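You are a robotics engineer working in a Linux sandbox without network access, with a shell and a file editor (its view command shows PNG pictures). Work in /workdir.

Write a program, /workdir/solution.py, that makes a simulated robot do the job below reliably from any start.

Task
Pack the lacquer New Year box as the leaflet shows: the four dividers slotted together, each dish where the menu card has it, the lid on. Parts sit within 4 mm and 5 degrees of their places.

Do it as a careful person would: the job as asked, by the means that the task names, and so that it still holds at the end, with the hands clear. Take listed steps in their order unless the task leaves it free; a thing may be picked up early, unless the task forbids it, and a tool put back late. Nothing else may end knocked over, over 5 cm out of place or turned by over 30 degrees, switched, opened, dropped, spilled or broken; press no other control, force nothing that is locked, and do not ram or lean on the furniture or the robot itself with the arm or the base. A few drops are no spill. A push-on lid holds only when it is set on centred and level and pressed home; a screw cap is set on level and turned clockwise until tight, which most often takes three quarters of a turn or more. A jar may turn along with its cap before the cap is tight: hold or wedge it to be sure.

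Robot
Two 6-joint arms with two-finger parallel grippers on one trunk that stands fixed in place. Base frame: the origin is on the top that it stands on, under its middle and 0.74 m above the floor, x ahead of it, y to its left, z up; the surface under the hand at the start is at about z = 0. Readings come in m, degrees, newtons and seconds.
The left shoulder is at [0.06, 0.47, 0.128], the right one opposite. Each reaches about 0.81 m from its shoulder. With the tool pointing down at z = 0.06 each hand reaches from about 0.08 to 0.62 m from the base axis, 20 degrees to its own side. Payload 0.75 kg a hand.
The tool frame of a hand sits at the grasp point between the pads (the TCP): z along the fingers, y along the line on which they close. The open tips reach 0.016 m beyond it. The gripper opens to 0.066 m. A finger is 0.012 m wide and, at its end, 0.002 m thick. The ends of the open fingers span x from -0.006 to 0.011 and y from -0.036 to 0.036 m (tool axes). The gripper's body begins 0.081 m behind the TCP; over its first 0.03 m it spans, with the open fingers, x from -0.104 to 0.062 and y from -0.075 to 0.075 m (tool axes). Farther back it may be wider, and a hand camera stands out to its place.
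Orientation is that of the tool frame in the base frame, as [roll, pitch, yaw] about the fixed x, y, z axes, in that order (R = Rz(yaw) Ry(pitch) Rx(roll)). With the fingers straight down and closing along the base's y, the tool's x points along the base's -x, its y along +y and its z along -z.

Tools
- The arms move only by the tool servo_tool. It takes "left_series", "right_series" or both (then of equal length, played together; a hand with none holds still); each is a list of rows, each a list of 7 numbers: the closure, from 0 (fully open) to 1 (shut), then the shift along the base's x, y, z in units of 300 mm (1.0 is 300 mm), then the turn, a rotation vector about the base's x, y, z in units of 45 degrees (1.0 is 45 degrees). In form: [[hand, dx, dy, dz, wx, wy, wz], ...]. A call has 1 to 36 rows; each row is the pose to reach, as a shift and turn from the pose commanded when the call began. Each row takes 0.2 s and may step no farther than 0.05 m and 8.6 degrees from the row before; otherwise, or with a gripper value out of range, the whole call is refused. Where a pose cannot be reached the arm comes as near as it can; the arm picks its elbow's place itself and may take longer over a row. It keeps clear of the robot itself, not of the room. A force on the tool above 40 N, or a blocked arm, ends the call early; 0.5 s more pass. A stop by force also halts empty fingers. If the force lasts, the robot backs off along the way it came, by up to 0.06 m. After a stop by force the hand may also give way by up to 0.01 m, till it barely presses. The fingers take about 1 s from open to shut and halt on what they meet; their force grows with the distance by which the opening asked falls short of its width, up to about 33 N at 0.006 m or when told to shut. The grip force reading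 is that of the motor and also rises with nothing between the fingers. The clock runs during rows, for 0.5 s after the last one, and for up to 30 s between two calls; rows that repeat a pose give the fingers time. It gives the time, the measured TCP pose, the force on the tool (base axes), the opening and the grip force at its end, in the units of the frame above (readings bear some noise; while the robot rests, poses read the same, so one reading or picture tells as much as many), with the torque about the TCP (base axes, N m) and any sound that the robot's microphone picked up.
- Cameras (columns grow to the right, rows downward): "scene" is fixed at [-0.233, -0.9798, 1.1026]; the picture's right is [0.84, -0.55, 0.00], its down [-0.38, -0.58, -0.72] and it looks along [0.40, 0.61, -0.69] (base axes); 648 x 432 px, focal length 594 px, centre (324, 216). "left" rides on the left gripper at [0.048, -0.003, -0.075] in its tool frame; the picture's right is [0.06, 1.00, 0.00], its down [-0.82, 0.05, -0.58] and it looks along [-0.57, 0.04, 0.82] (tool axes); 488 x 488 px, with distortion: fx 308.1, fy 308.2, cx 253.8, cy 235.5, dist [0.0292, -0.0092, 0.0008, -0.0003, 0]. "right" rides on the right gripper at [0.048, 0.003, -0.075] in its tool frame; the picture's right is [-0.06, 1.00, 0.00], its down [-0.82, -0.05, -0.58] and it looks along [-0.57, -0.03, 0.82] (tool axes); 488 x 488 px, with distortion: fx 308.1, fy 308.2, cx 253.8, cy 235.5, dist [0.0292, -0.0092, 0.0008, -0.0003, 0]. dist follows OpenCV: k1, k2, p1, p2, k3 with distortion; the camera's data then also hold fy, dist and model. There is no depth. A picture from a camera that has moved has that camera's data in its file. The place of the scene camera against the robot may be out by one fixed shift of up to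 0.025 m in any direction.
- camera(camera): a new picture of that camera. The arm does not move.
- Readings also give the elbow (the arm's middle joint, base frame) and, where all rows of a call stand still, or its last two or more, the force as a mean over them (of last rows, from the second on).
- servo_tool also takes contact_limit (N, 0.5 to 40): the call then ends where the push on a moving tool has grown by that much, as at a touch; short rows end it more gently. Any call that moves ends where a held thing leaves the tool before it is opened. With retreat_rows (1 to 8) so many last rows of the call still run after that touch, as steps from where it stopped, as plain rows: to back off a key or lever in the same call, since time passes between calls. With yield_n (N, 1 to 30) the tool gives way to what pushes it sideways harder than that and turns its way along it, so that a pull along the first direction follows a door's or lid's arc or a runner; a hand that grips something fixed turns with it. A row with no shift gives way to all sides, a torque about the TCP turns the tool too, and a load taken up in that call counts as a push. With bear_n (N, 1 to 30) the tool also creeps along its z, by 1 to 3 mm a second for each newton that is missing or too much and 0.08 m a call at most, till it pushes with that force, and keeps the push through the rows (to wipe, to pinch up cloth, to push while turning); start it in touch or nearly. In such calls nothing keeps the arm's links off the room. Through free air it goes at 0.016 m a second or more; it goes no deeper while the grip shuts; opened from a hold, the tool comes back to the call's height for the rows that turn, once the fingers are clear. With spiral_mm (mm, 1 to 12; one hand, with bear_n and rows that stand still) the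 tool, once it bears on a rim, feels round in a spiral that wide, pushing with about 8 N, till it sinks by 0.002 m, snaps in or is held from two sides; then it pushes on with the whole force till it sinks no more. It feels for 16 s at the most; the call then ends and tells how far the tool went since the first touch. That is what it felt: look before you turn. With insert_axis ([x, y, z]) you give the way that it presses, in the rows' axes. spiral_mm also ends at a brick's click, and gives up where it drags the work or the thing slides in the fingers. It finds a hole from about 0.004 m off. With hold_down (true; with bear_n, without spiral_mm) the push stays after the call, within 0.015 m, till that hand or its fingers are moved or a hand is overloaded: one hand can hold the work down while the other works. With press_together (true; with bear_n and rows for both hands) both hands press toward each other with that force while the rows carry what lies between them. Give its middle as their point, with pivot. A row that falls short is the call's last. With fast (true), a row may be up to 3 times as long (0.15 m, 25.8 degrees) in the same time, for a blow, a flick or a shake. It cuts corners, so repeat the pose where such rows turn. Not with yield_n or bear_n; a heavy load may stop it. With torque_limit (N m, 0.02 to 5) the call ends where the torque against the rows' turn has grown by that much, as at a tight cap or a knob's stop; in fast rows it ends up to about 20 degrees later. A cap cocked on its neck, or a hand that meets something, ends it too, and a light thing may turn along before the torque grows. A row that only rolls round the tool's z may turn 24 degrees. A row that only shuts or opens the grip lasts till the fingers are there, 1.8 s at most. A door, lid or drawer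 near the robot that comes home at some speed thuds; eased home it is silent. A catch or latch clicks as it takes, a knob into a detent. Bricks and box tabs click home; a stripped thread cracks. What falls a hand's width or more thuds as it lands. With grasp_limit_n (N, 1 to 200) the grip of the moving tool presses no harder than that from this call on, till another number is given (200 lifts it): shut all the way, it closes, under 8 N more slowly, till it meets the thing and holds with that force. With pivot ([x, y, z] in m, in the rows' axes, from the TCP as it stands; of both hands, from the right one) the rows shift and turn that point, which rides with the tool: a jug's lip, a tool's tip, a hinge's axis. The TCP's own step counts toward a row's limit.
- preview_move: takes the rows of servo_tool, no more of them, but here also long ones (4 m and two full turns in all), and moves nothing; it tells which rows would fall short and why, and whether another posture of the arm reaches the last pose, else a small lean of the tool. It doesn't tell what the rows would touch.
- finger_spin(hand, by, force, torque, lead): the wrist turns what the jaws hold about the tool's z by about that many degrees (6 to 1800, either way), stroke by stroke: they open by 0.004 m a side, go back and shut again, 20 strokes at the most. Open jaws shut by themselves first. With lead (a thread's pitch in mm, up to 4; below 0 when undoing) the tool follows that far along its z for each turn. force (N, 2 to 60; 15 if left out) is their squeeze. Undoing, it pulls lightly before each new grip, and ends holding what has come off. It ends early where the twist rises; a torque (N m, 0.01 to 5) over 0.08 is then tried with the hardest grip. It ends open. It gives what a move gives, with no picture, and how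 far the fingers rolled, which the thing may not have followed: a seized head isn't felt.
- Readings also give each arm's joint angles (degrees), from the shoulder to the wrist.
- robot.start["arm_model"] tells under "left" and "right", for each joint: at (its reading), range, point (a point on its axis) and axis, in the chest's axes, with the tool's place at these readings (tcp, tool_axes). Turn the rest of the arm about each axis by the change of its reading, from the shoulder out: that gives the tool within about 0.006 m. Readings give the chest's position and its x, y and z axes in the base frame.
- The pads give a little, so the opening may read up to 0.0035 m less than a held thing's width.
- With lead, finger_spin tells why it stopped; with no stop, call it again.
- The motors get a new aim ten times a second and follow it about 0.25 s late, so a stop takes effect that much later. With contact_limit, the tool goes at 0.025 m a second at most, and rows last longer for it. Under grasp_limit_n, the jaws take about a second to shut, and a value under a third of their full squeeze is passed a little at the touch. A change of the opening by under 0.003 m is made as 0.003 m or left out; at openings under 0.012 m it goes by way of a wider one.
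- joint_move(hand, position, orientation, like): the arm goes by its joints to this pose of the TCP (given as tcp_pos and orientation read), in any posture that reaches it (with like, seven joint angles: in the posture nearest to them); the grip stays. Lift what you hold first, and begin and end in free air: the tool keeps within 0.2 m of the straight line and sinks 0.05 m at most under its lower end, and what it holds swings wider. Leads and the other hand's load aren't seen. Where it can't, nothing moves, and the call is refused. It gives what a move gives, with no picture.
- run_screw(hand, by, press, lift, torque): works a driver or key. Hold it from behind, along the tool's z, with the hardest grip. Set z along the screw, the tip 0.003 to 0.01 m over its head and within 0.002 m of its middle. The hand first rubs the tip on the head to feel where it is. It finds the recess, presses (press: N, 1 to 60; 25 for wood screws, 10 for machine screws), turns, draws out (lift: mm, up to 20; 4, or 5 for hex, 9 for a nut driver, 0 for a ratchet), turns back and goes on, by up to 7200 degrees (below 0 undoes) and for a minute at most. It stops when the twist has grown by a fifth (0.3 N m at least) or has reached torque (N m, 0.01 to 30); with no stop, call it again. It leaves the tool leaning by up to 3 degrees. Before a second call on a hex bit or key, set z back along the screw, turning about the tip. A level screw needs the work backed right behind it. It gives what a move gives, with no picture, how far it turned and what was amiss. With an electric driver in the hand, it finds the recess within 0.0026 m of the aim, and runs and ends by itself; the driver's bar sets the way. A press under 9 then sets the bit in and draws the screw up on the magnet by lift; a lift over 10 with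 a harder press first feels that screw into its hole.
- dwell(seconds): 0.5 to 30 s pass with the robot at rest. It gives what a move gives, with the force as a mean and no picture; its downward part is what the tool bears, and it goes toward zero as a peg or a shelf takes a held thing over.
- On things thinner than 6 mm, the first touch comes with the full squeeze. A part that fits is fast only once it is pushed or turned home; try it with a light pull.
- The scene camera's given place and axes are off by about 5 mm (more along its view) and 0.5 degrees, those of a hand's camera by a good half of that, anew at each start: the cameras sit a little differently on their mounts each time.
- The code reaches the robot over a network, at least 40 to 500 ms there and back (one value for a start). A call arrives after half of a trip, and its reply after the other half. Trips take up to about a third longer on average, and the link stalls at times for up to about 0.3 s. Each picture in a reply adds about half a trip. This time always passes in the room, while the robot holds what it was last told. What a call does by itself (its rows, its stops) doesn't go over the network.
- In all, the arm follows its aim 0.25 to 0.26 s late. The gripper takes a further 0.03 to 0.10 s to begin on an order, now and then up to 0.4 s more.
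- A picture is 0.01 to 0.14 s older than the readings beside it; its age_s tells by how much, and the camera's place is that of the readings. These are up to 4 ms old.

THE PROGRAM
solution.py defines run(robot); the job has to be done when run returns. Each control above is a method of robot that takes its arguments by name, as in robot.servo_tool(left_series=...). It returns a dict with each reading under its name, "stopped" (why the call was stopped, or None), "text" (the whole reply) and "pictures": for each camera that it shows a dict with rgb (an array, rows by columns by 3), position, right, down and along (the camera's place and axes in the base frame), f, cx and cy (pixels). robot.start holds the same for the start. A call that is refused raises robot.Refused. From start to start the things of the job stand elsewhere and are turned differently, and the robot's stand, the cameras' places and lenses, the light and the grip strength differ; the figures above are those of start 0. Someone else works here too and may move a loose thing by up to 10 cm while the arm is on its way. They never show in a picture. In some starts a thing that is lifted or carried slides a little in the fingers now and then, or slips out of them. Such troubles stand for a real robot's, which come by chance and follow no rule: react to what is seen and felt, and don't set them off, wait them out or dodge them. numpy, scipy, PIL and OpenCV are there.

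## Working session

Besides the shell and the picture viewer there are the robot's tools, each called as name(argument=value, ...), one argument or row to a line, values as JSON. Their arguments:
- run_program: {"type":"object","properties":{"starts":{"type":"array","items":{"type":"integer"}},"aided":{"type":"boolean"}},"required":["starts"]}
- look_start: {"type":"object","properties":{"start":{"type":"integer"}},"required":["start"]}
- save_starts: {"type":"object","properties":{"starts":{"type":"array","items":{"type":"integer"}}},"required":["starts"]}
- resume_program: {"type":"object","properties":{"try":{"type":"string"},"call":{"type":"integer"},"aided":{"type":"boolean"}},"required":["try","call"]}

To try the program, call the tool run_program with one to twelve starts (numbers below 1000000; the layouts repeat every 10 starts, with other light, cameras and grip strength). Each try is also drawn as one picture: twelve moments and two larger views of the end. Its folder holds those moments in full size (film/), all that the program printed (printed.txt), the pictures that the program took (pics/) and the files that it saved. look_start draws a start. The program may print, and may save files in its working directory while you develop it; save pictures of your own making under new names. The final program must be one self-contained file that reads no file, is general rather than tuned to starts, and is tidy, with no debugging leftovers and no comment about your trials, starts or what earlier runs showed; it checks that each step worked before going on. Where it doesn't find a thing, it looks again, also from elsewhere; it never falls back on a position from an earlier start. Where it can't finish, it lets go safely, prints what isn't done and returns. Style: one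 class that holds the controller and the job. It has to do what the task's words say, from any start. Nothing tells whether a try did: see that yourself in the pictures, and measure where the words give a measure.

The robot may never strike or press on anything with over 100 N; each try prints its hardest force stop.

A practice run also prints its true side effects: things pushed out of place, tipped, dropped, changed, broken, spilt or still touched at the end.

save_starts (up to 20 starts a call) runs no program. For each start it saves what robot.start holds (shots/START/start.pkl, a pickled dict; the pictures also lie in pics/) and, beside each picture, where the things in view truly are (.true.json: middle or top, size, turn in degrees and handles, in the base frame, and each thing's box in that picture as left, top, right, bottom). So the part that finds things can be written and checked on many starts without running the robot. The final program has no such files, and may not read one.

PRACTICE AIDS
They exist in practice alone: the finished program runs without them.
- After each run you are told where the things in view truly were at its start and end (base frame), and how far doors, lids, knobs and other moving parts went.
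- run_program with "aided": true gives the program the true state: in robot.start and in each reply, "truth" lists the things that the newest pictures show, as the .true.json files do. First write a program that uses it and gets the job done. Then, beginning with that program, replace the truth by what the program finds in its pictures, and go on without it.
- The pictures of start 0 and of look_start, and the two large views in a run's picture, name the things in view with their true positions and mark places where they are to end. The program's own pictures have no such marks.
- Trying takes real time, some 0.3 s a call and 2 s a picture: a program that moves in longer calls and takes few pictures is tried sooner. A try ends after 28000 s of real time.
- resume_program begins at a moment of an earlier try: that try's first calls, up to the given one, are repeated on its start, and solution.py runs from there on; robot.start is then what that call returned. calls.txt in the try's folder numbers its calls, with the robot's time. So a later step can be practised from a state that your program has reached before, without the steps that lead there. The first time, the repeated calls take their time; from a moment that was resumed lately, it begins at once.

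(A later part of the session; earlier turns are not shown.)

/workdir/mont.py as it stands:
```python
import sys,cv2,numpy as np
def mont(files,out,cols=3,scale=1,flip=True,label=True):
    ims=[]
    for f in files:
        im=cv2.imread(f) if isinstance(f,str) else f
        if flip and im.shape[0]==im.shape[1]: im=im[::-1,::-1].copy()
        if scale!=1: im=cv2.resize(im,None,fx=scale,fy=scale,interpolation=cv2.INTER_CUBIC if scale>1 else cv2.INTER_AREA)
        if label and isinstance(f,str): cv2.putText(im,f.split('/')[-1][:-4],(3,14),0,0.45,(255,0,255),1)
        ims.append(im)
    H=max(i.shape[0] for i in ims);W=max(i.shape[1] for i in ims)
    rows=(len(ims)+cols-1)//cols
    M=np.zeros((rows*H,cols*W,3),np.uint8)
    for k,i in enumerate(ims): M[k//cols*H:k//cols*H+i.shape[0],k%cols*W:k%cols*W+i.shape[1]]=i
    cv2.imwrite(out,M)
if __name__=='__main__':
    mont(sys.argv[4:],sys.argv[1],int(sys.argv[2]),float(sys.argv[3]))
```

```bash
cd /workdir; cat see.py; cat core.py; cat solution.py
```

```text
import numpy as np, cv2
from types import SimpleNamespace as NS
from scipy.optimize import least_squares
from vis import pose,twist,untwist,inv,apply,flat,project,rays,onplane,sample,isfree,line,normals,square,draw
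MOUNT={'left':twist([0.048,-0.003,-0.075,-0.48941,-0.46269,1.45936]),'right':twist([0.048,0.003,-0.075,-0.46869,-0.49862,1.57512])}
FINGER=np.array([[.3,-.2,15.4],[-14.5,3.8,-25.6],[9.4,-.1,14.6],[.5,-.2,14.3],[9.2,1.3,16.9],[14.8,13,-11.2]])*1e-3
def make_view(pic,mount=None,width=None):
    rgb=cv2.GaussianBlur(pic['rgb'].astype(np.float32),(0,0),0.6); r,g,b=rgb.transpose(2,0,1)
    v=NS(rgb=rgb,f=np.array([pic['f'],pic.get('fy',pic['f'])]),c=np.array([pic['cx'],pic['cy']]),dist=np.array(pic.get('dist',np.zeros(5)),float))
    v.red=r-np.maximum(g,b); v.yellow=np.minimum(r,g)-b; v.redness=v.red/(r+25)
    v.free=np.ones(r.shape,np.uint8)
    if mount is not None:
        far=FINGER[0]+(FINGER[1]-FINGER[0])*1.9; out=FINGER[4]+(FINGER[5]-FINGER[4])*1.65
        for s in (1,-1):
            P=(np.array([FINGER[2],FINGER[0],far,far+[0,.09,0],out+[0,.06,0],out,FINGER[4]])+[0,width/2,0])*[1,s,1]
            cv2.fillPoly(v.free,[project(v,apply(inv(mount),P)).round().astype(np.int32)],0)
        v.free=cv2.erode(v.free,np.ones((7,7),np.uint8))
    return v
def trace(v,e,T,reach):
    uv,n,front=normals(v,T,e.P,e.D)
    s=np.arange(-reach-3,reach+3.1,0.5); pts=uv[:,None]+n[:,None]*s[:,None]
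    prof=sample(e.img,pts); ok=isfree(v,pts); ok=ok[:,10:]&ok[:,:-10]; s=s[5:-5]
    if e.kind=='ridge': g=prof[:,5:-5]+.5*(prof[:,4:-6]+prof[:,6:-4])-prof[:,10:]-prof[:,:-10]; g/=2
    else:
        g=prof[:,7:-3]-prof[:,3:-7]
        g=np.linalg.norm(g,axis=2) if g.ndim==3 else g*e.kind
    g=g*ok
    k=np.clip((g*(1-0.3*(s/reach)**2)).argmax(1),1,len(s)-2); i=np.arange(len(k))
    a,b,c=g[i,k-1],g[i,k],g[i,k+1]
    d=s[k]+0.25*np.clip((a-c)/np.minimum(a-2*b+c,-1e-6),-2,2)
    seen=front&ok[:,len(s)//2]
    return uv+n*d[:,None],n,seen&(b>e.least)&ok[i,k-1]&ok[i,k+1]&(b>=a)&(b>=c),seen
def edge(PD,img,kind,least,sigma,tag=0): return NS(P=PD[0],D=PD[1],img=img,kind=kind,least=least,sigma=sigma,tag=tag)
def fit(v,T0,model,spread,reaches):
    x=np.zeros(6); spread=np.array(spread,float)
    for reach in reaches:
        T=T0@twist(x); P=[];N=[];F=[];W=[];S=[];seen=0;tags=[]
        for e in model(v,T,reach):
            f,n,good,vis=trace(v,e,T,reach); seen+=vis.sum(); k=good.sum()
            P.append(e.P[good]);N.append(n[good]);F.append(f[good]);W.append(np.full(k,1/(e.sigma*np.sqrt(1+k/2.5))));S.append(np.full(k,max(e.sigma*1.5,.4,reach/4)));tags.append(np.full(k,e.tag))
        P,N,F,W,S=(np.concatenate(a) for a in (P,N,F,W,S))
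        if len(P)<6: return None
        for _ in range(4):
            T=T0@twist(x)
            def miss(d): return ((project(v,apply(T@twist(d),P))-F)*N).sum(1)
            r=miss(np.zeros(6)); J=np.stack([(miss(d)-r)/1e-6 for d in np.eye(6)*1e-6],1)
            w=W/np.sqrt(1+(r/S)**2)**(1.5 if reach<4 else 1); A=J*w[:,None]
            x=x-np.linalg.solve(A.T@A+np.diag(spread**-2),A.T@(r*w)+x/spread**2)
    Q,R=np.linalg.qr(A); good=abs(r)<2*S
    return NS(T=T0@twist(x),at=T,R=R,r=Q.T@(r*w),x=x,n=int(good.sum()),share=good.sum()/max(seen,1),F=F[good],obs=(P,N,F,w,np.concatenate(tags)),mad=np.median(abs(r)))
def sides(h,z,n,cut=0.004):
    P,D=square(h,z,n,cut); return [(P[k*n:(k+1)*n],D[k*n:(k+1)*n]) for k in range(4)]
OUT=np.array([[0,1,0],[-1,0,0],[0,-1,0],[1,0,0]])
def box_model(v,T,reach):
    eye=inv(T)[:3,3]
    E=[edge(pd,v.redness,1,0.2,0.8,1) for pd in sides(0.1005,0.052,30)]
    if reach<=3:
        for out,pd,st in zip(OUT,sides(0.106,0.052,30),sides(0.106,STRIPE,30)):
            if eye@out<0.104: E.append(edge(pd,v.rgb,0,25,0.25,0))
            elif (eye@out-0.106)>0.35*(eye[2]-0.05): E.append(edge(st,v.yellow,'ridge',8,0.4,2))
    return E
STRIPE=0.043; LID_Z=0.012; LID_LINE=0.097
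def lid_model(v,T,reach):
    eye=inv(T)[:3,3]
    E=[edge(pd,v.yellow,'ridge',4,0.25,3) for pd in sides(LID_LINE,LID_Z,30,0.008)]
    if reach<=3: E+=[edge(pd,v.rgb,0,25,0.35,4) for out,pd in zip(OUT,sides(0.106,LID_Z,30)) if eye@out<0.1]
    return E
def finger_model(width):
    def model(v,T,reach):
        E=[]
        for s in (1,-1):
            for k in range(3):
                P,D=line(*((FINGER[2*k:2*k+2]+[0,width/2,0])*[1,s,1]),(24,8,24)[k]); E.append(edge((P,D),v.rgb,0,20,0.3))
        return E
    return model
import numpy as np, cv2, pickle
from types import SimpleNamespace as NS
from scipy.spatial.transform import Rotation as Rot
from vis import pose,twist,untwist,inv,apply,flat
HANDS=('left','right')
JOINTS=[0,1,3,4,5,6]
def grip_pose(p,yaw=0,pitch=0,roll=0):
    return pose(Rot.from_euler('ZYX',[yaw,pitch,roll],degrees=True).as_matrix()@np.diag([-1.,1,-1]),p)
def between(A,B,t):
    return pose(cv2.Rodrigues(t*Rot.from_matrix(B[:3,:3]@A[:3,:3].T).as_rotvec())[0]@A[:3,:3],A[:3,3]+t*(B[:3,3]-A[:3,3]))
def gap(A,B):
    return np.r_[B[:3,3]-A[:3,3],Rot.from_matrix(B[:3,:3]@A[:3,:3].T).as_rotvec()]
def chain(arm,q):
    q=np.asarray(q); a=(q-arm.q0)[...,None,None]
    S=np.eye(4)+np.sin(a)*arm.K+(1-np.cos(a))*arm.K2
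    F=[S[...,0,:,:]]
    for i in range(1,6): F.append(F[-1]@S[...,i,:,:])
    T=F[-1]@arm.T0; F=np.stack(F,-3)
    axes=(F[...,:3,:3]@arm.axes[...,None])[...,0]; pts=(F[...,:3,:3]@arm.points[...,None])[...,0]+F[...,:3,3]
    return T,axes,pts
def jac(arm,q):
    T,A,P=chain(arm,q); return np.vstack([np.cross(A,T[:3,3]-P).T,A.T])
def solve(arm,f,T,q):
    q=q.copy()
    for _ in range(40):
        e=gap(f(q),T)
        if abs(e).max()<1e-6: return q
        J=jac(arm,q); d=np.linalg.solve(J.T@J+1e-6*np.eye(6),J.T@e); q+=d*min(1,0.3/abs(d).max())
    return None
def make_arm(start,h):
    m=start['arm_model'][h]; chest=np.array(start['chest position'])
    a=NS(name=h,q0=np.radians(m['at'])[JOINTS],points=np.array(m['point'])[JOINTS]+chest,axes=np.array(m['axis'])[JOINTS],limits=np.radians(m['range'])[JOINTS])
    a.axes/=np.linalg.norm(a.axes,axis=1)[:,None]
    a.K=np.zeros((6,4,4))
    for i,(w,p) in enumerate(zip(a.axes,a.points)):
        a.K[i,:3,:3]=np.cross(np.eye(3),w); a.K[i,:3,3]=-np.cross(w,p)
    a.K2=a.K@a.K
    a.T0=pose(Rot.from_matrix(np.array(m['tool_axes']).T).as_matrix(),np.array(m['tcp'])+chest)
    return a
class Ctl:
    def __init__(s,robot):
        s.robot=robot; s.arms={h:make_arm(robot.start,h) for h in HANDS}; s.log=[('start',robot.start)]
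        s.read(robot.start)
        for a in s.arms.values():
            a.cmd=a.q.copy(); a.closure=0.; a.play=np.zeros((6,2)); a.play[:,1]=np.radians([.15,1,.45,.1,.25,.2])
            a.cov=np.tile(np.diag(np.radians([.5,.2])**2),(6,1,1))
    def read(s,o):
        s.last=o
        for h,a in s.arms.items():
            q=np.radians(o[h+'_joint angles'])[JOINTS]
            T=pose(Rot.from_euler('xyz',o[h+'_orientation'],degrees=True).as_matrix(),o[h+'_tcp_pos'])
            w=np.r_[[1e4]*3,[1500]*3]; J=jac(a,q)*w[:,None]
            a.q=q+np.linalg.solve(J.T@J+1500**2*np.eye(6),J.T@(gap(chain(a,q)[0],T)*w)); a.width=o[h+'_width']
    def true(s,a,q): return chain(a,q)[0]
    def send(s,a,Q,**kw):
        base=chain(a,a.cmd)[0]
        rows=[[float(a.closure),*(gap(base,chain(a,q)[0])/np.r_[[.3]*3,[np.pi/4]*3]).tolist()] for q in Q]
        o=s.robot.servo_tool(**{a.name+'_series':rows},**kw); q0=a.q; s.read(o); a.cmd=Q[-1].copy()
        s.log.append(('move',a.name,q0,a.cmd.copy(),a.q.copy(),{k:v for k,v in o.items() if k not in('pictures',)}))
        odd=[l for l in o['text'].split('\n') if not l.startswith(('left_','right_','time','chest','left joints','right joints'))]
        if odd: print('NOTE',odd)
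        return o
    def move(s,h,T,step=0.03,learn=True,hold=1,**kw):
        a=s.arms[h]; A=s.true(a,a.q); g=gap(A,T)
        n=int(np.ceil(max(np.linalg.norm(g[:3])/step,np.linalg.norm(g[3:])/(step*3.3),1e-3)))
        q=a.q; Q=[]; lead=a.cmd-a.q; start=a.q; last=np.zeros(6)
        for k in range(1,n+1):
            t=k/n
            q1=solve(a,lambda q:s.true(a,q),between(A,T,t),q)
            d=q1-q; moving=abs(d)>np.radians(0.03)
            lead=np.where(moving,a.play[:,0]+np.sign(d)*a.play[:,1],lead); last=np.where(moving,np.sign(d),last)
            q=q1; Q.append(q+lead)
        R=[a.cmd]
        for c in Q:
            g=gap(chain(a,R[-1])[0],chain(a,c)[0]); m=int(max(np.linalg.norm(g[:3])/0.047,np.linalg.norm(g[3:])/0.14))+1
            p=R[-1]; R+=[p+(c-p)*j/m for j in range(1,m+1)]
        R=R[1:]+[R[-1]]*hold
        for i in range(0,len(R),36): o=s.send(a,R[i:i+36],**kw)
        if learn:
            for j in np.flatnonzero(last):
                P=a.cov[j]+np.diag(np.radians([.1,.02])**2)+np.diag([.02,.004])**2*np.sum((q-start)**2)
                H=np.array([1,last[j]]); K=P@H/(H@P@H+np.radians(.06)**2+(0.02*np.linalg.norm(q-start)/n)**2)
                a.play[j]+=K*(a.cmd[j]-a.q[j]-H@a.play[j]); a.cov[j]=P-np.outer(K,H@P); a.play[j,1]=max(a.play[j,1],0)
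        return gap(s.true(a,a.q),T)
    def pic(s,h):
        o=s.robot.camera(camera=h); s.log.append(('pic',h,o,s.last,s.arms[h].q.copy() if h in s.arms else None)); return o
    def save(s): pickle.dump(s.log,open('log.pkl','wb'))
import sys; sys.path.insert(0,'/workdir')
from core import *
np.set_printoptions(precision=2,suppress=True,linewidth=200,floatmode='fixed',sign=' ')
def run(robot):
    b=Ctl(robot); a=b.arms['right']
    b.move('left',grip_pose([0.25,0.3,0.25]))
    b.move('right',grip_pose([0.36,-0.15,0.15],60))
    out=open('out.txt','w')
    def step(d,n=2):
        q0=a.q.copy(); b.send(a,[a.cmd+np.radians(d)]*n); return np.degrees(a.q-q0)
    for k in range(4): print('null',step(np.zeros(6)),file=out)
    for j in range(6):
        s=[.15,.4,.3,.15,.2,.15][j]; R=[]
        for sg in (1,-1,1):
            for k in range(7): R.append(step(np.eye(6)[j]*s*sg))
        R=np.array(R); print('joint',j,s,R[:,j],'others',abs(np.delete(R,j,1)).max(0),file=out)
    b.save()
```

```bash
cd /workdir; cat an9.py; cat an6.py; cat shots/2/pics/*scene*.true.json | head -c 6000; ls shots/2/pics runs/006_start2 runs/006_start2/pics
```

```text
import pickle,sys
from core import *
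from see import *
from mont import mont
np.set_printoptions(precision=2,suppress=True,linewidth=220)
D=sys.argv[1]
L=pickle.load(open(D+'/log.pkl','rb')); st=L[0][1]; a=make_arm(st,'right')
TR={t['name']:t for t in st['truth']}
def tp(t): return flat(t['centre'][0],t['centre'][1],np.radians(t['yaw']+90))
Pc=[e for e in L if e[0]=='pic' and e[1]=='right']
# mount from the fingers
xs=[]
for e in Pc[::3]:
    v=make_view(e[2]['pictures']['right'])
    m=fit(v,inv(MOUNT['right']),finger_model(e[3]['right_width']),[.004,.003,.005,.005,.005,.005],(16,10,6,3,2,2))
    xs.append(untwist(inv(m.T)@inv(MOUNT['right']))*np.r_[[1e3]*3,[57.3]*3])
print('mount',np.median(xs,0),np.std(xs,0)); mx=np.median(xs,0)/np.r_[[1e3]*3,[57.3]*3]
def cam(x,q):
    T,A,P=chain(a,q); com=(P[...,4,:]+T[...,:3,3])/2
    lever=(np.cross(com[...,None,:]-P,[0,0,-1.])*A).sum(-1)/.3
    return twist(x[18:24])@chain(a,q+x[:6]+x[12:18]*lever)[0]@twist(x[6:12])@MOUNT['right']
x=np.zeros(24); x[6:12]=mx
obj={'box':tp(TR['lacquer box']),'lid':tp(TR['lacquer lid'])}
for rnd in range(3):
    R=[];ims=[]
    for i,e in enumerate(Pc):
        v=make_view(e[2]['pictures']['right'],twist(mx)@MOUNT['right'],e[3]['right_width'])
        for k,mod in (('box',box_model),('lid',lid_model)):
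            if rnd==0 and (k!='box' or i>=12): continue
            T=inv(cam(x,e[4]))@obj[k]
            m=fit(v,T,mod,[.02]*3+[.08]*3 if rnd==0 else [.005]*3+[.02]*3,(40,25,14,8,4,3,2) if rnd==0 else (10,6,3,2,2))
            if m and m.n>60 and m.share>.5: R.append((k,e[4],m,v))
            if m and rnd==2 and i in (3,13,17,24): ims.append(draw(v,m.F,(0,255,0),s=1))
    def res(y,lock,split=False):
        O={k:obj[k]@flat(*y[24+3*j:27+3*j]) for j,k in enumerate(obj)}; out=[]
        C=cam(y,np.array([r[1] for r in R]))
        for (k,q,m,v),c in zip(R,C):
            P,N,F,w,tag=m.obs; P=P.copy(); o=OUT[np.argmax(P@OUT.T,1)]
            P+=o*y[30:35][tag][:,None]; P[:,2]+=y[35:40][tag]
            r=((project(v,apply(inv(c)@O[k],P))-F)*N).sum(1); out.append((r,w,tag) if split else r*w)
        if split: return out
        sp=np.r_[np.radians([1.5,1.5,1.5,4,3,3]),[.001]*3,[.005]*3,np.radians([.001,.5,.5,.5,.5,.001])*lock[0],np.r_[[.005]*3,[.01]*3]*lock[1],[.02]*6,1e-5,.001,1e-5,.003,1e-5,1e-5,1e-5,.003,.003,.003]
        y0=np.zeros(40); y0[6:12]=mx
        return np.r_[np.concatenate(out),(y-y0)/sp]
    for lock in ((1,1),) if rnd<2 else ((1e-3,1e-3),(1,1e-3),(1e-3,1),(1,1)):
        r=least_squares(res,np.r_[x,np.zeros(16)],args=(lock,),x_scale=.01,max_nfev=12); y=r.x
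        S=res(y,lock,True); rr=np.concatenate([s[0] for s in S]); tg=np.concatenate([s[2] for s in S])
        print(rnd,lock,len(R),'cost %.0f'%r.cost,'mad',np.array([np.median(abs(rr[tg==t])) for t in range(5) if (tg==t).any()]),'dq',np.degrees(y[:6]),'mount',y[6:9]*1e3,np.degrees(y[9:12]),'sag',np.degrees(y[13:17]),'base',y[18:21]*1e3,np.degrees(y[21:24]),'\n      obj',y[24:30]*([1e3,1e3,57.3]*2),'out',y[30:35]*1e3,'z',y[35:40]*1e3)
    x=y[:24]; obj={k:obj[k]@flat(*y[24+3*j:27+3*j]) for j,k in enumerate(obj)}
pickle.dump((x,obj),open(D+'/cal.pkl','wb'))
mont(ims[:6],'v/a.png',3)
import pickle,sys,glob
from vis import *
np.set_printoptions(precision=2,suppress=True,linewidth=220)
V,M=pickle.load(open('/tmp/fv.pkl','rb'))
M['left'][:3,3]=[0.048,-0.003,-0.075]; M['right'][:3,3]=[0.048,0.003,-0.075]
keys=sorted(set(v[3] for v in V))
G=np.array([[0,0,11.],[-14,1.5,-30], [9,0,12.],[0,0,11.], [9,2,12.],[15,14,-15]])*1e-3
X={k:np.zeros(6) for k in keys}; X[(2,'right')][:3]=[0,0.002,0]
def model(G,w):
    P=[];D=[]
    for s in (1,-1):
        for k in range(3):
            p,d=line((G[2*k]+[0,w/2,0])*[1,s,1],(G[2*k+1]+[0,w/2,0])*[1,s,1],(24,8,24)[k]); P.append(p);D.append(d*s*(1,1,-1)[k])
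    return np.vstack(P),np.vstack(D)
# hand-picked silhouette points to start from: (view, side, line, u, v)
H=[(6,-1,0,52,487),(6,1,0,462,487),(6,-1,0,144,211),(6,1,0,354,199),(11,-1,0,204,487),(11,1,0,280,487),(8,-1,0,114,487),(8,1,0,380,487),(8,-1,0,185,208),(8,1,0,311,201),
   (6,-1,2,0,226),(6,1,2,487,203),(6,-1,2,138,182),(6,1,2,357,171),(11,-1,2,66,269),(11,1,2,422,250),(11,-1,2,238,177),(11,1,2,255,176),(8,-1,2,0,250),(8,1,2,487,224)]
def r0(x):
    g=x.reshape(6,3); out=[]
    for k,s,l,u,vv in H:
        v,h,w,key=V[k]; a,b=project(v,apply(inv(twist(X[key])@M[h]),(g[2*l:2*l+2]+[0,w/2,0])*[1,s,1])); t=(b-a)/np.linalg.norm(b-a)
        out.append(t[0]*(vv-a[1])-t[1]*(u-a[0]))
    return np.r_[out,((g-G)*[100,100,3000]).ravel()]
r=least_squares(r0,G.ravel(),x_scale=.01); G=r.x.reshape(6,3); print(G*1e3,abs(r.fun).max())
for it,reach in enumerate((16,12,8,4,2,2,2)):
    OBS=[]
    for v,h,w,key in V:
        P,D=model(G,w); uv,n,ok=normals(v,inv(twist(X[key])@M[h]),P,D)
        f,good,s=search(v,cv2.GaussianBlur(v.rgb,(0,0),0.7),uv,n,reach,0,15); OBS.append((good&ok,n,f))
    def res(G,x,k):
        v,h,w,key=V[k]; g,n,f=OBS[k]; return ((project(v,apply(inv(twist(x)@M[h]),model(G,w)[0]))-f)*n).sum(1)[g]
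    for key in keys:
        ks=[k for k in range(len(V)) if V[k][3]==key]
        X[key]=least_squares(lambda x:np.r_[np.concatenate([res(G,x,k) for k in ks]),x/np.r_[[.003]*3,[.005]*3]*.7],X[key],loss='cauchy',f_scale=max(.4,reach/6),x_scale=.01).x
    if it>=2:
        mean=np.mean([X[k] for k in keys],0); 
        for k in keys: X[k][[0,2]]-=mean[[0,2]]
        G=G-mean[:3]*[1,0,1]
        G0=G.copy()
        r=least_squares(lambda g:np.r_[np.concatenate([res(g.reshape(6,3),X[V[k][3]],k) for k in range(len(V))]),(g-G0.ravel())*1000],G.ravel(),loss='cauchy',f_scale=.4,x_scale=.01); G=r.x.reshape(6,3)
        print(np.median(abs(r.fun)),(G*1e3).ravel())
A=np.array([X[k] for k in keys])*np.r_[[1e3]*3,[57.3]*3]
print(A[:12]); print(A.mean(0),A.std(0),A[::2].mean(0),A[1::2].mean(0))
ims=[]
for k in (6,8,11,14,15,17):
    v,h,w,key=V[k]; P,D=model(G,w); ims.append(draw(v,project(v,apply(inv(twist(X[key])@M[h]),P)),(0,255,255),s=1))
cv2.imwrite('v/a.png',np.vstack([np.hstack(ims[:3]),np.hstack(ims[3:])]))
print(Rot.from_matrix(M['left'][:3,:3]).as_rotvec().round(5).tolist(),Rot.from_matrix(M['right'][:3,:3]).as_rotvec().round(5).tolist())
{"time_s": 0.0, "things": [{"name": "lacquer box", "centre": [0.387, -0.134, 0.026], "size": [0.212, 0.212, 0.052], "yaw": -78.0, "tilt": 0, "foot_top_z": [0.0, 0.052], "box": [290, 147, 419, 243]}, {"name": "gold divider", "centre": [0.188, -0.426, 0.017], "size": [0.199, 0.004, 0.024], "yaw": -95.0, "tilt": 0, "foot_top_z": [0.005, 0.029], "box": [345, 307, 398, 390]}, {"name": "black divider", "centre": [0.248, -0.431, 0.017], "size": [0.199, 0.004, 0.024], "yaw": -95.0, "tilt": 0, "foot_top_z": [0.005, 0.029], "box": [362, 285, 424, 373]}, {"name": "gold divider", "centre": [0.218, -0.429, 0.017], "size": [0.199, 0.004, 0.024], "yaw":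 -95.0, "tilt": 0, "foot_top_z": [0.005, 0.029], "box": [350, 293, 411, 381]}, {"name": "black divider", "centre": [0.278, -0.434, 0.017], "size": [0.199, 0.004, 0.024], "yaw": -95.0, "tilt": 0, "foot_top_z": [0.005, 0.029], "box": [374, 278, 437, 364]}, {"name": "bean dish", "centre": [0.34, 0.034, 0.019], "size": [0.046, 0.046, 0.037], "yaw": -101.0, "tilt": 0, "foot_top_z": [0.0, 0.037], "box": [287, 149, 306, 170]}, {"name": "chestnut dish", "centre": [0.25, 0.229, 0.019], "size": [0.046, 0.046, 0.037], "yaw": -88.0, "tilt": 0, "foot_top_z": [0.0, 0.037], "box": [216, 118, 235, 138]}, {"name": "pea dish", "centre": [0.448, 0.12, 0.019], "size": [0.046, 0.046, 0.037], "yaw": -26.0, "tilt": 0, "foot_top_z": [0.0, 0.037]}, {"name": "fish cake dish", "centre": [0.213, 0.04, 0.019], "size": [0.046, 0.046, 0.037], "yaw": 4.0, "tilt": 0, "foot_top_z": [0.0, 0.037], "box": [241, 171, 262, 193]}, {"name": "prawn dish", "centre": [0.423, 0.214, 0.019], "size": [0.046, 0.046, 0.037], "yaw": 81.0, "tilt": 0, "foot_top_z": [0.0, 0.037], "box": [276, 94, 293, 114]}, {"name": "omelette dish", "centre": [0.18, 0.113, 0.019], "size": [0.046, 0.046, 0.037], "yaw": 77.0, "tilt": 0, "foot_top_z": [0.0, 0.037], "box": [214, 158, 234, 179]}, {"name": "kelp dish", "centre": [0.48, 0.041, 0.019], "size": [0.046, 0.046, 0.037], "yaw": 141.0, "tilt": 0, "foot_top_z": [0.0, 0.037]}, {"name": "lotus root dish", "centre": [0.341, 0.214, 0.019], "size": [0.046, 0.046, 0.037], "yaw": -146.0, "tilt": 0, "foot_top_z": [0.0, 0.037], "box": [249, 107, 268, 127]}, {"name": "roe dish", "centre": [0.318, 0.118, 0.019], "size": [0.046, 0.046, 0.037], "yaw": -142.0, "tilt": 0, "foot_top_z": [0.0, 0.037], "box": [262, 132, 280, 153]}, {"name": "lacquer lid", "centre": [0.445, -0.441, 0.018], "size": [0.212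, 0.212, 0.036], "yaw": -89.0, "tilt": 0, "foot_top_z": [0.0, 0.036], "box": [394, 221, 537, 348]}, {"name": "leaflet", "centre": [0.641, -0.054, 0.133], "size": [0.42, 0.193, 0.265], "yaw": -91.0, "tilt": 0, "foot_top_z": [0.0, 0.265], "box": [348, 0, 520, 203]}]}runs/006_start2:
cal.pkl
calls.txt
film
film.png
log.pkl
pics
printed.txt
solution.py

runs/006_start2/pics:
000_left.json
000_left.png
000_right.json
000_right.png
000_scene.json
000_scene.png
005_right.json
005_right.png
008_right.json
008_right.png
012_right.json
012_right.png
015_right.json
015_right.png
019_right.json
019_right.png
022_right.json
022_right.png
026_right.json
026_right.png
029_right.json
029_right.png
033_right.json
033_right.png
036_right.json
036_right.png
040_right.json
040_right.png
043_right.json
043_right.png
047_right.json
047_right.png
050_right.json
050_right.png
054_right.json
054_right.png
057_right.json
057_right.png
061_right.json
061_right.png
064_right.json
064_right.png
068_right.json
068_right.png
071_right.json
071_right.png
075_right.json
075_right.png
078_right.json
078_right.png
082_right.json
082_right.png
085_right.json
085_right.png
089_right.json
089_right.png
092_right.json
092_right.png
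096_right.json
096_right.png
100_right.json
100_right.png
103_right.json
103_right.png
107_right.json
107_right.png
154_left.json
154_left.png
157_left.json
157_left.png
160_left.json
160_left.png
164_left.json
164_left.png
167_left.json
167_left.png
170_left.json
170_left.png
174_left.json
174_left.png
177_left.json
177_left.png
180_left.json
180_left.png
184_left.json
184_left.png

shots/2/pics:
000_left.json
000_left.png
000_left.true.json
000_right.json
000_right.png
000_right.true.json
000_scene.json
000_scene.png
000_scene.true.json
```

View /workdir/start0/pics/000_scene.png

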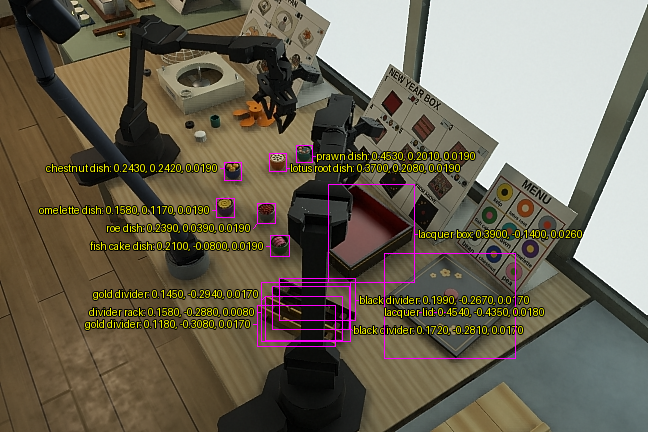

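```bash
cd /workdir; cat mont.py; python3 mont.py v/a.png 6 0.55 $(ls runs/006_start2/pics/*right.png | tail -n +2); python3 mont.py v/b.png 5 0.7 $(ls runs/006_start2/pics/*left.png | tail -n +2); cat runs/006_start2/solution.py
```

```text
import sys,cv2,numpy as np
def mont(files,out,cols=3,scale=1,flip=True,label=True):
    ims=[]
    for f in files:
        im=cv2.imread(f) if isinstance(f,str) else f
        if flip and im.shape[0]==im.shape[1]: im=im[::-1,::-1].copy()
        if scale!=1: im=cv2.resize(im,None,fx=scale,fy=scale,interpolation=cv2.INTER_CUBIC if scale>1 else cv2.INTER_AREA)
        if label and isinstance(f,str): cv2.putText(im,f.split('/')[-1][:-4],(3,14),0,0.45,(255,0,255),1)
        ims.append(im)
    H=max(i.shape[0] for i in ims);W=max(i.shape[1] for i in ims)
    rows=(len(ims)+cols-1)//cols
    M=np.zeros((rows*H,cols*W,3),np.uint8)
    for k,i in enumerate(ims): M[k//cols*H:k//cols*H+i.shape[0],k%cols*W:k%cols*W+i.shape[1]]=i
    cv2.imwrite(out,M)
if __name__=='__main__':
    mont(sys.argv[4:],sys.argv[1],int(sys.argv[2]),float(sys.argv[3]))
import sys; sys.path.insert(0,'/workdir')
from core import *
np.set_printoptions(precision=2,suppress=True,linewidth=200)
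U=np.r_[[1e3]*3,[57.3]*3]
def run(robot):
    b=Ctl(robot)
    T={t['name']:t for t in robot.start['truth']}
    rng=np.random.default_rng(2)
    b.move('left',grip_pose([0.25,0.3,0.25]))
    def views(h,c,n,yaws,dr):
        a=b.arms[h]
        for yaw in np.linspace(*yaws,n):
            for _ in range(30):
                R=grip_pose([0,0,0],yaw,rng.uniform(-10,30),rng.uniform(-15,15))
                cam=c+rng.uniform(-0.025,0.025,3)*[1,1,0]-R[:3,:3]@[-0.42,0,0.907]*rng.uniform(*dr)
                R[:3,3]=cam-R[:3,:3]@[0.048,0,-0.075]
                q=solve(a,lambda q:chain(a,q)[0],R,a.q)
                if q is not None and (q>a.limits[:,0]+.1).all() and (q<a.limits[:,1]-.1).all() and q[2]>.4 and R[2,3]>.11 and np.hypot(R[0,3]-.06,abs(R[1,3])-.47)>.17 and R[0,3]<.44: break
            else: continue
            b.move(h,R); b.move(h,R); b.pic(h)
    box=np.array(T['lacquer box']['centre'])
    views('right',box*[1,1,2],12,(-40,120),(.2,.32))
    views('right',np.array(T['lacquer lid']['centre']),10,(70,-70),(.2,.32))
    views('right',np.array(T['black divider']['centre']),8,(-20,100),(.17,.28))
    for p,yaw in (([box[0],box[1],0.13],90),([box[0]+.06,box[1]+.05,0.13],20),([.23,-.43,.13],80)):
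        G=grip_pose(p,yaw)
        for k in range(5): print('hover',b.move('right',G)*U)
        for dz in (-.02,-.01,-.005,-.005,-.005):
            G[2,3]+=dz; print('down',dz,b.move('right',G,step=0.004)*U)
        print('again',b.move('right',G)*U,np.degrees(b.arms['right'].play.T).ravel())
        G[2,3]=.15; b.move('right',G)
    views('left',np.array([.3,.13,.02]),10,(-100,30),(.17,.33))
    b.save()
```

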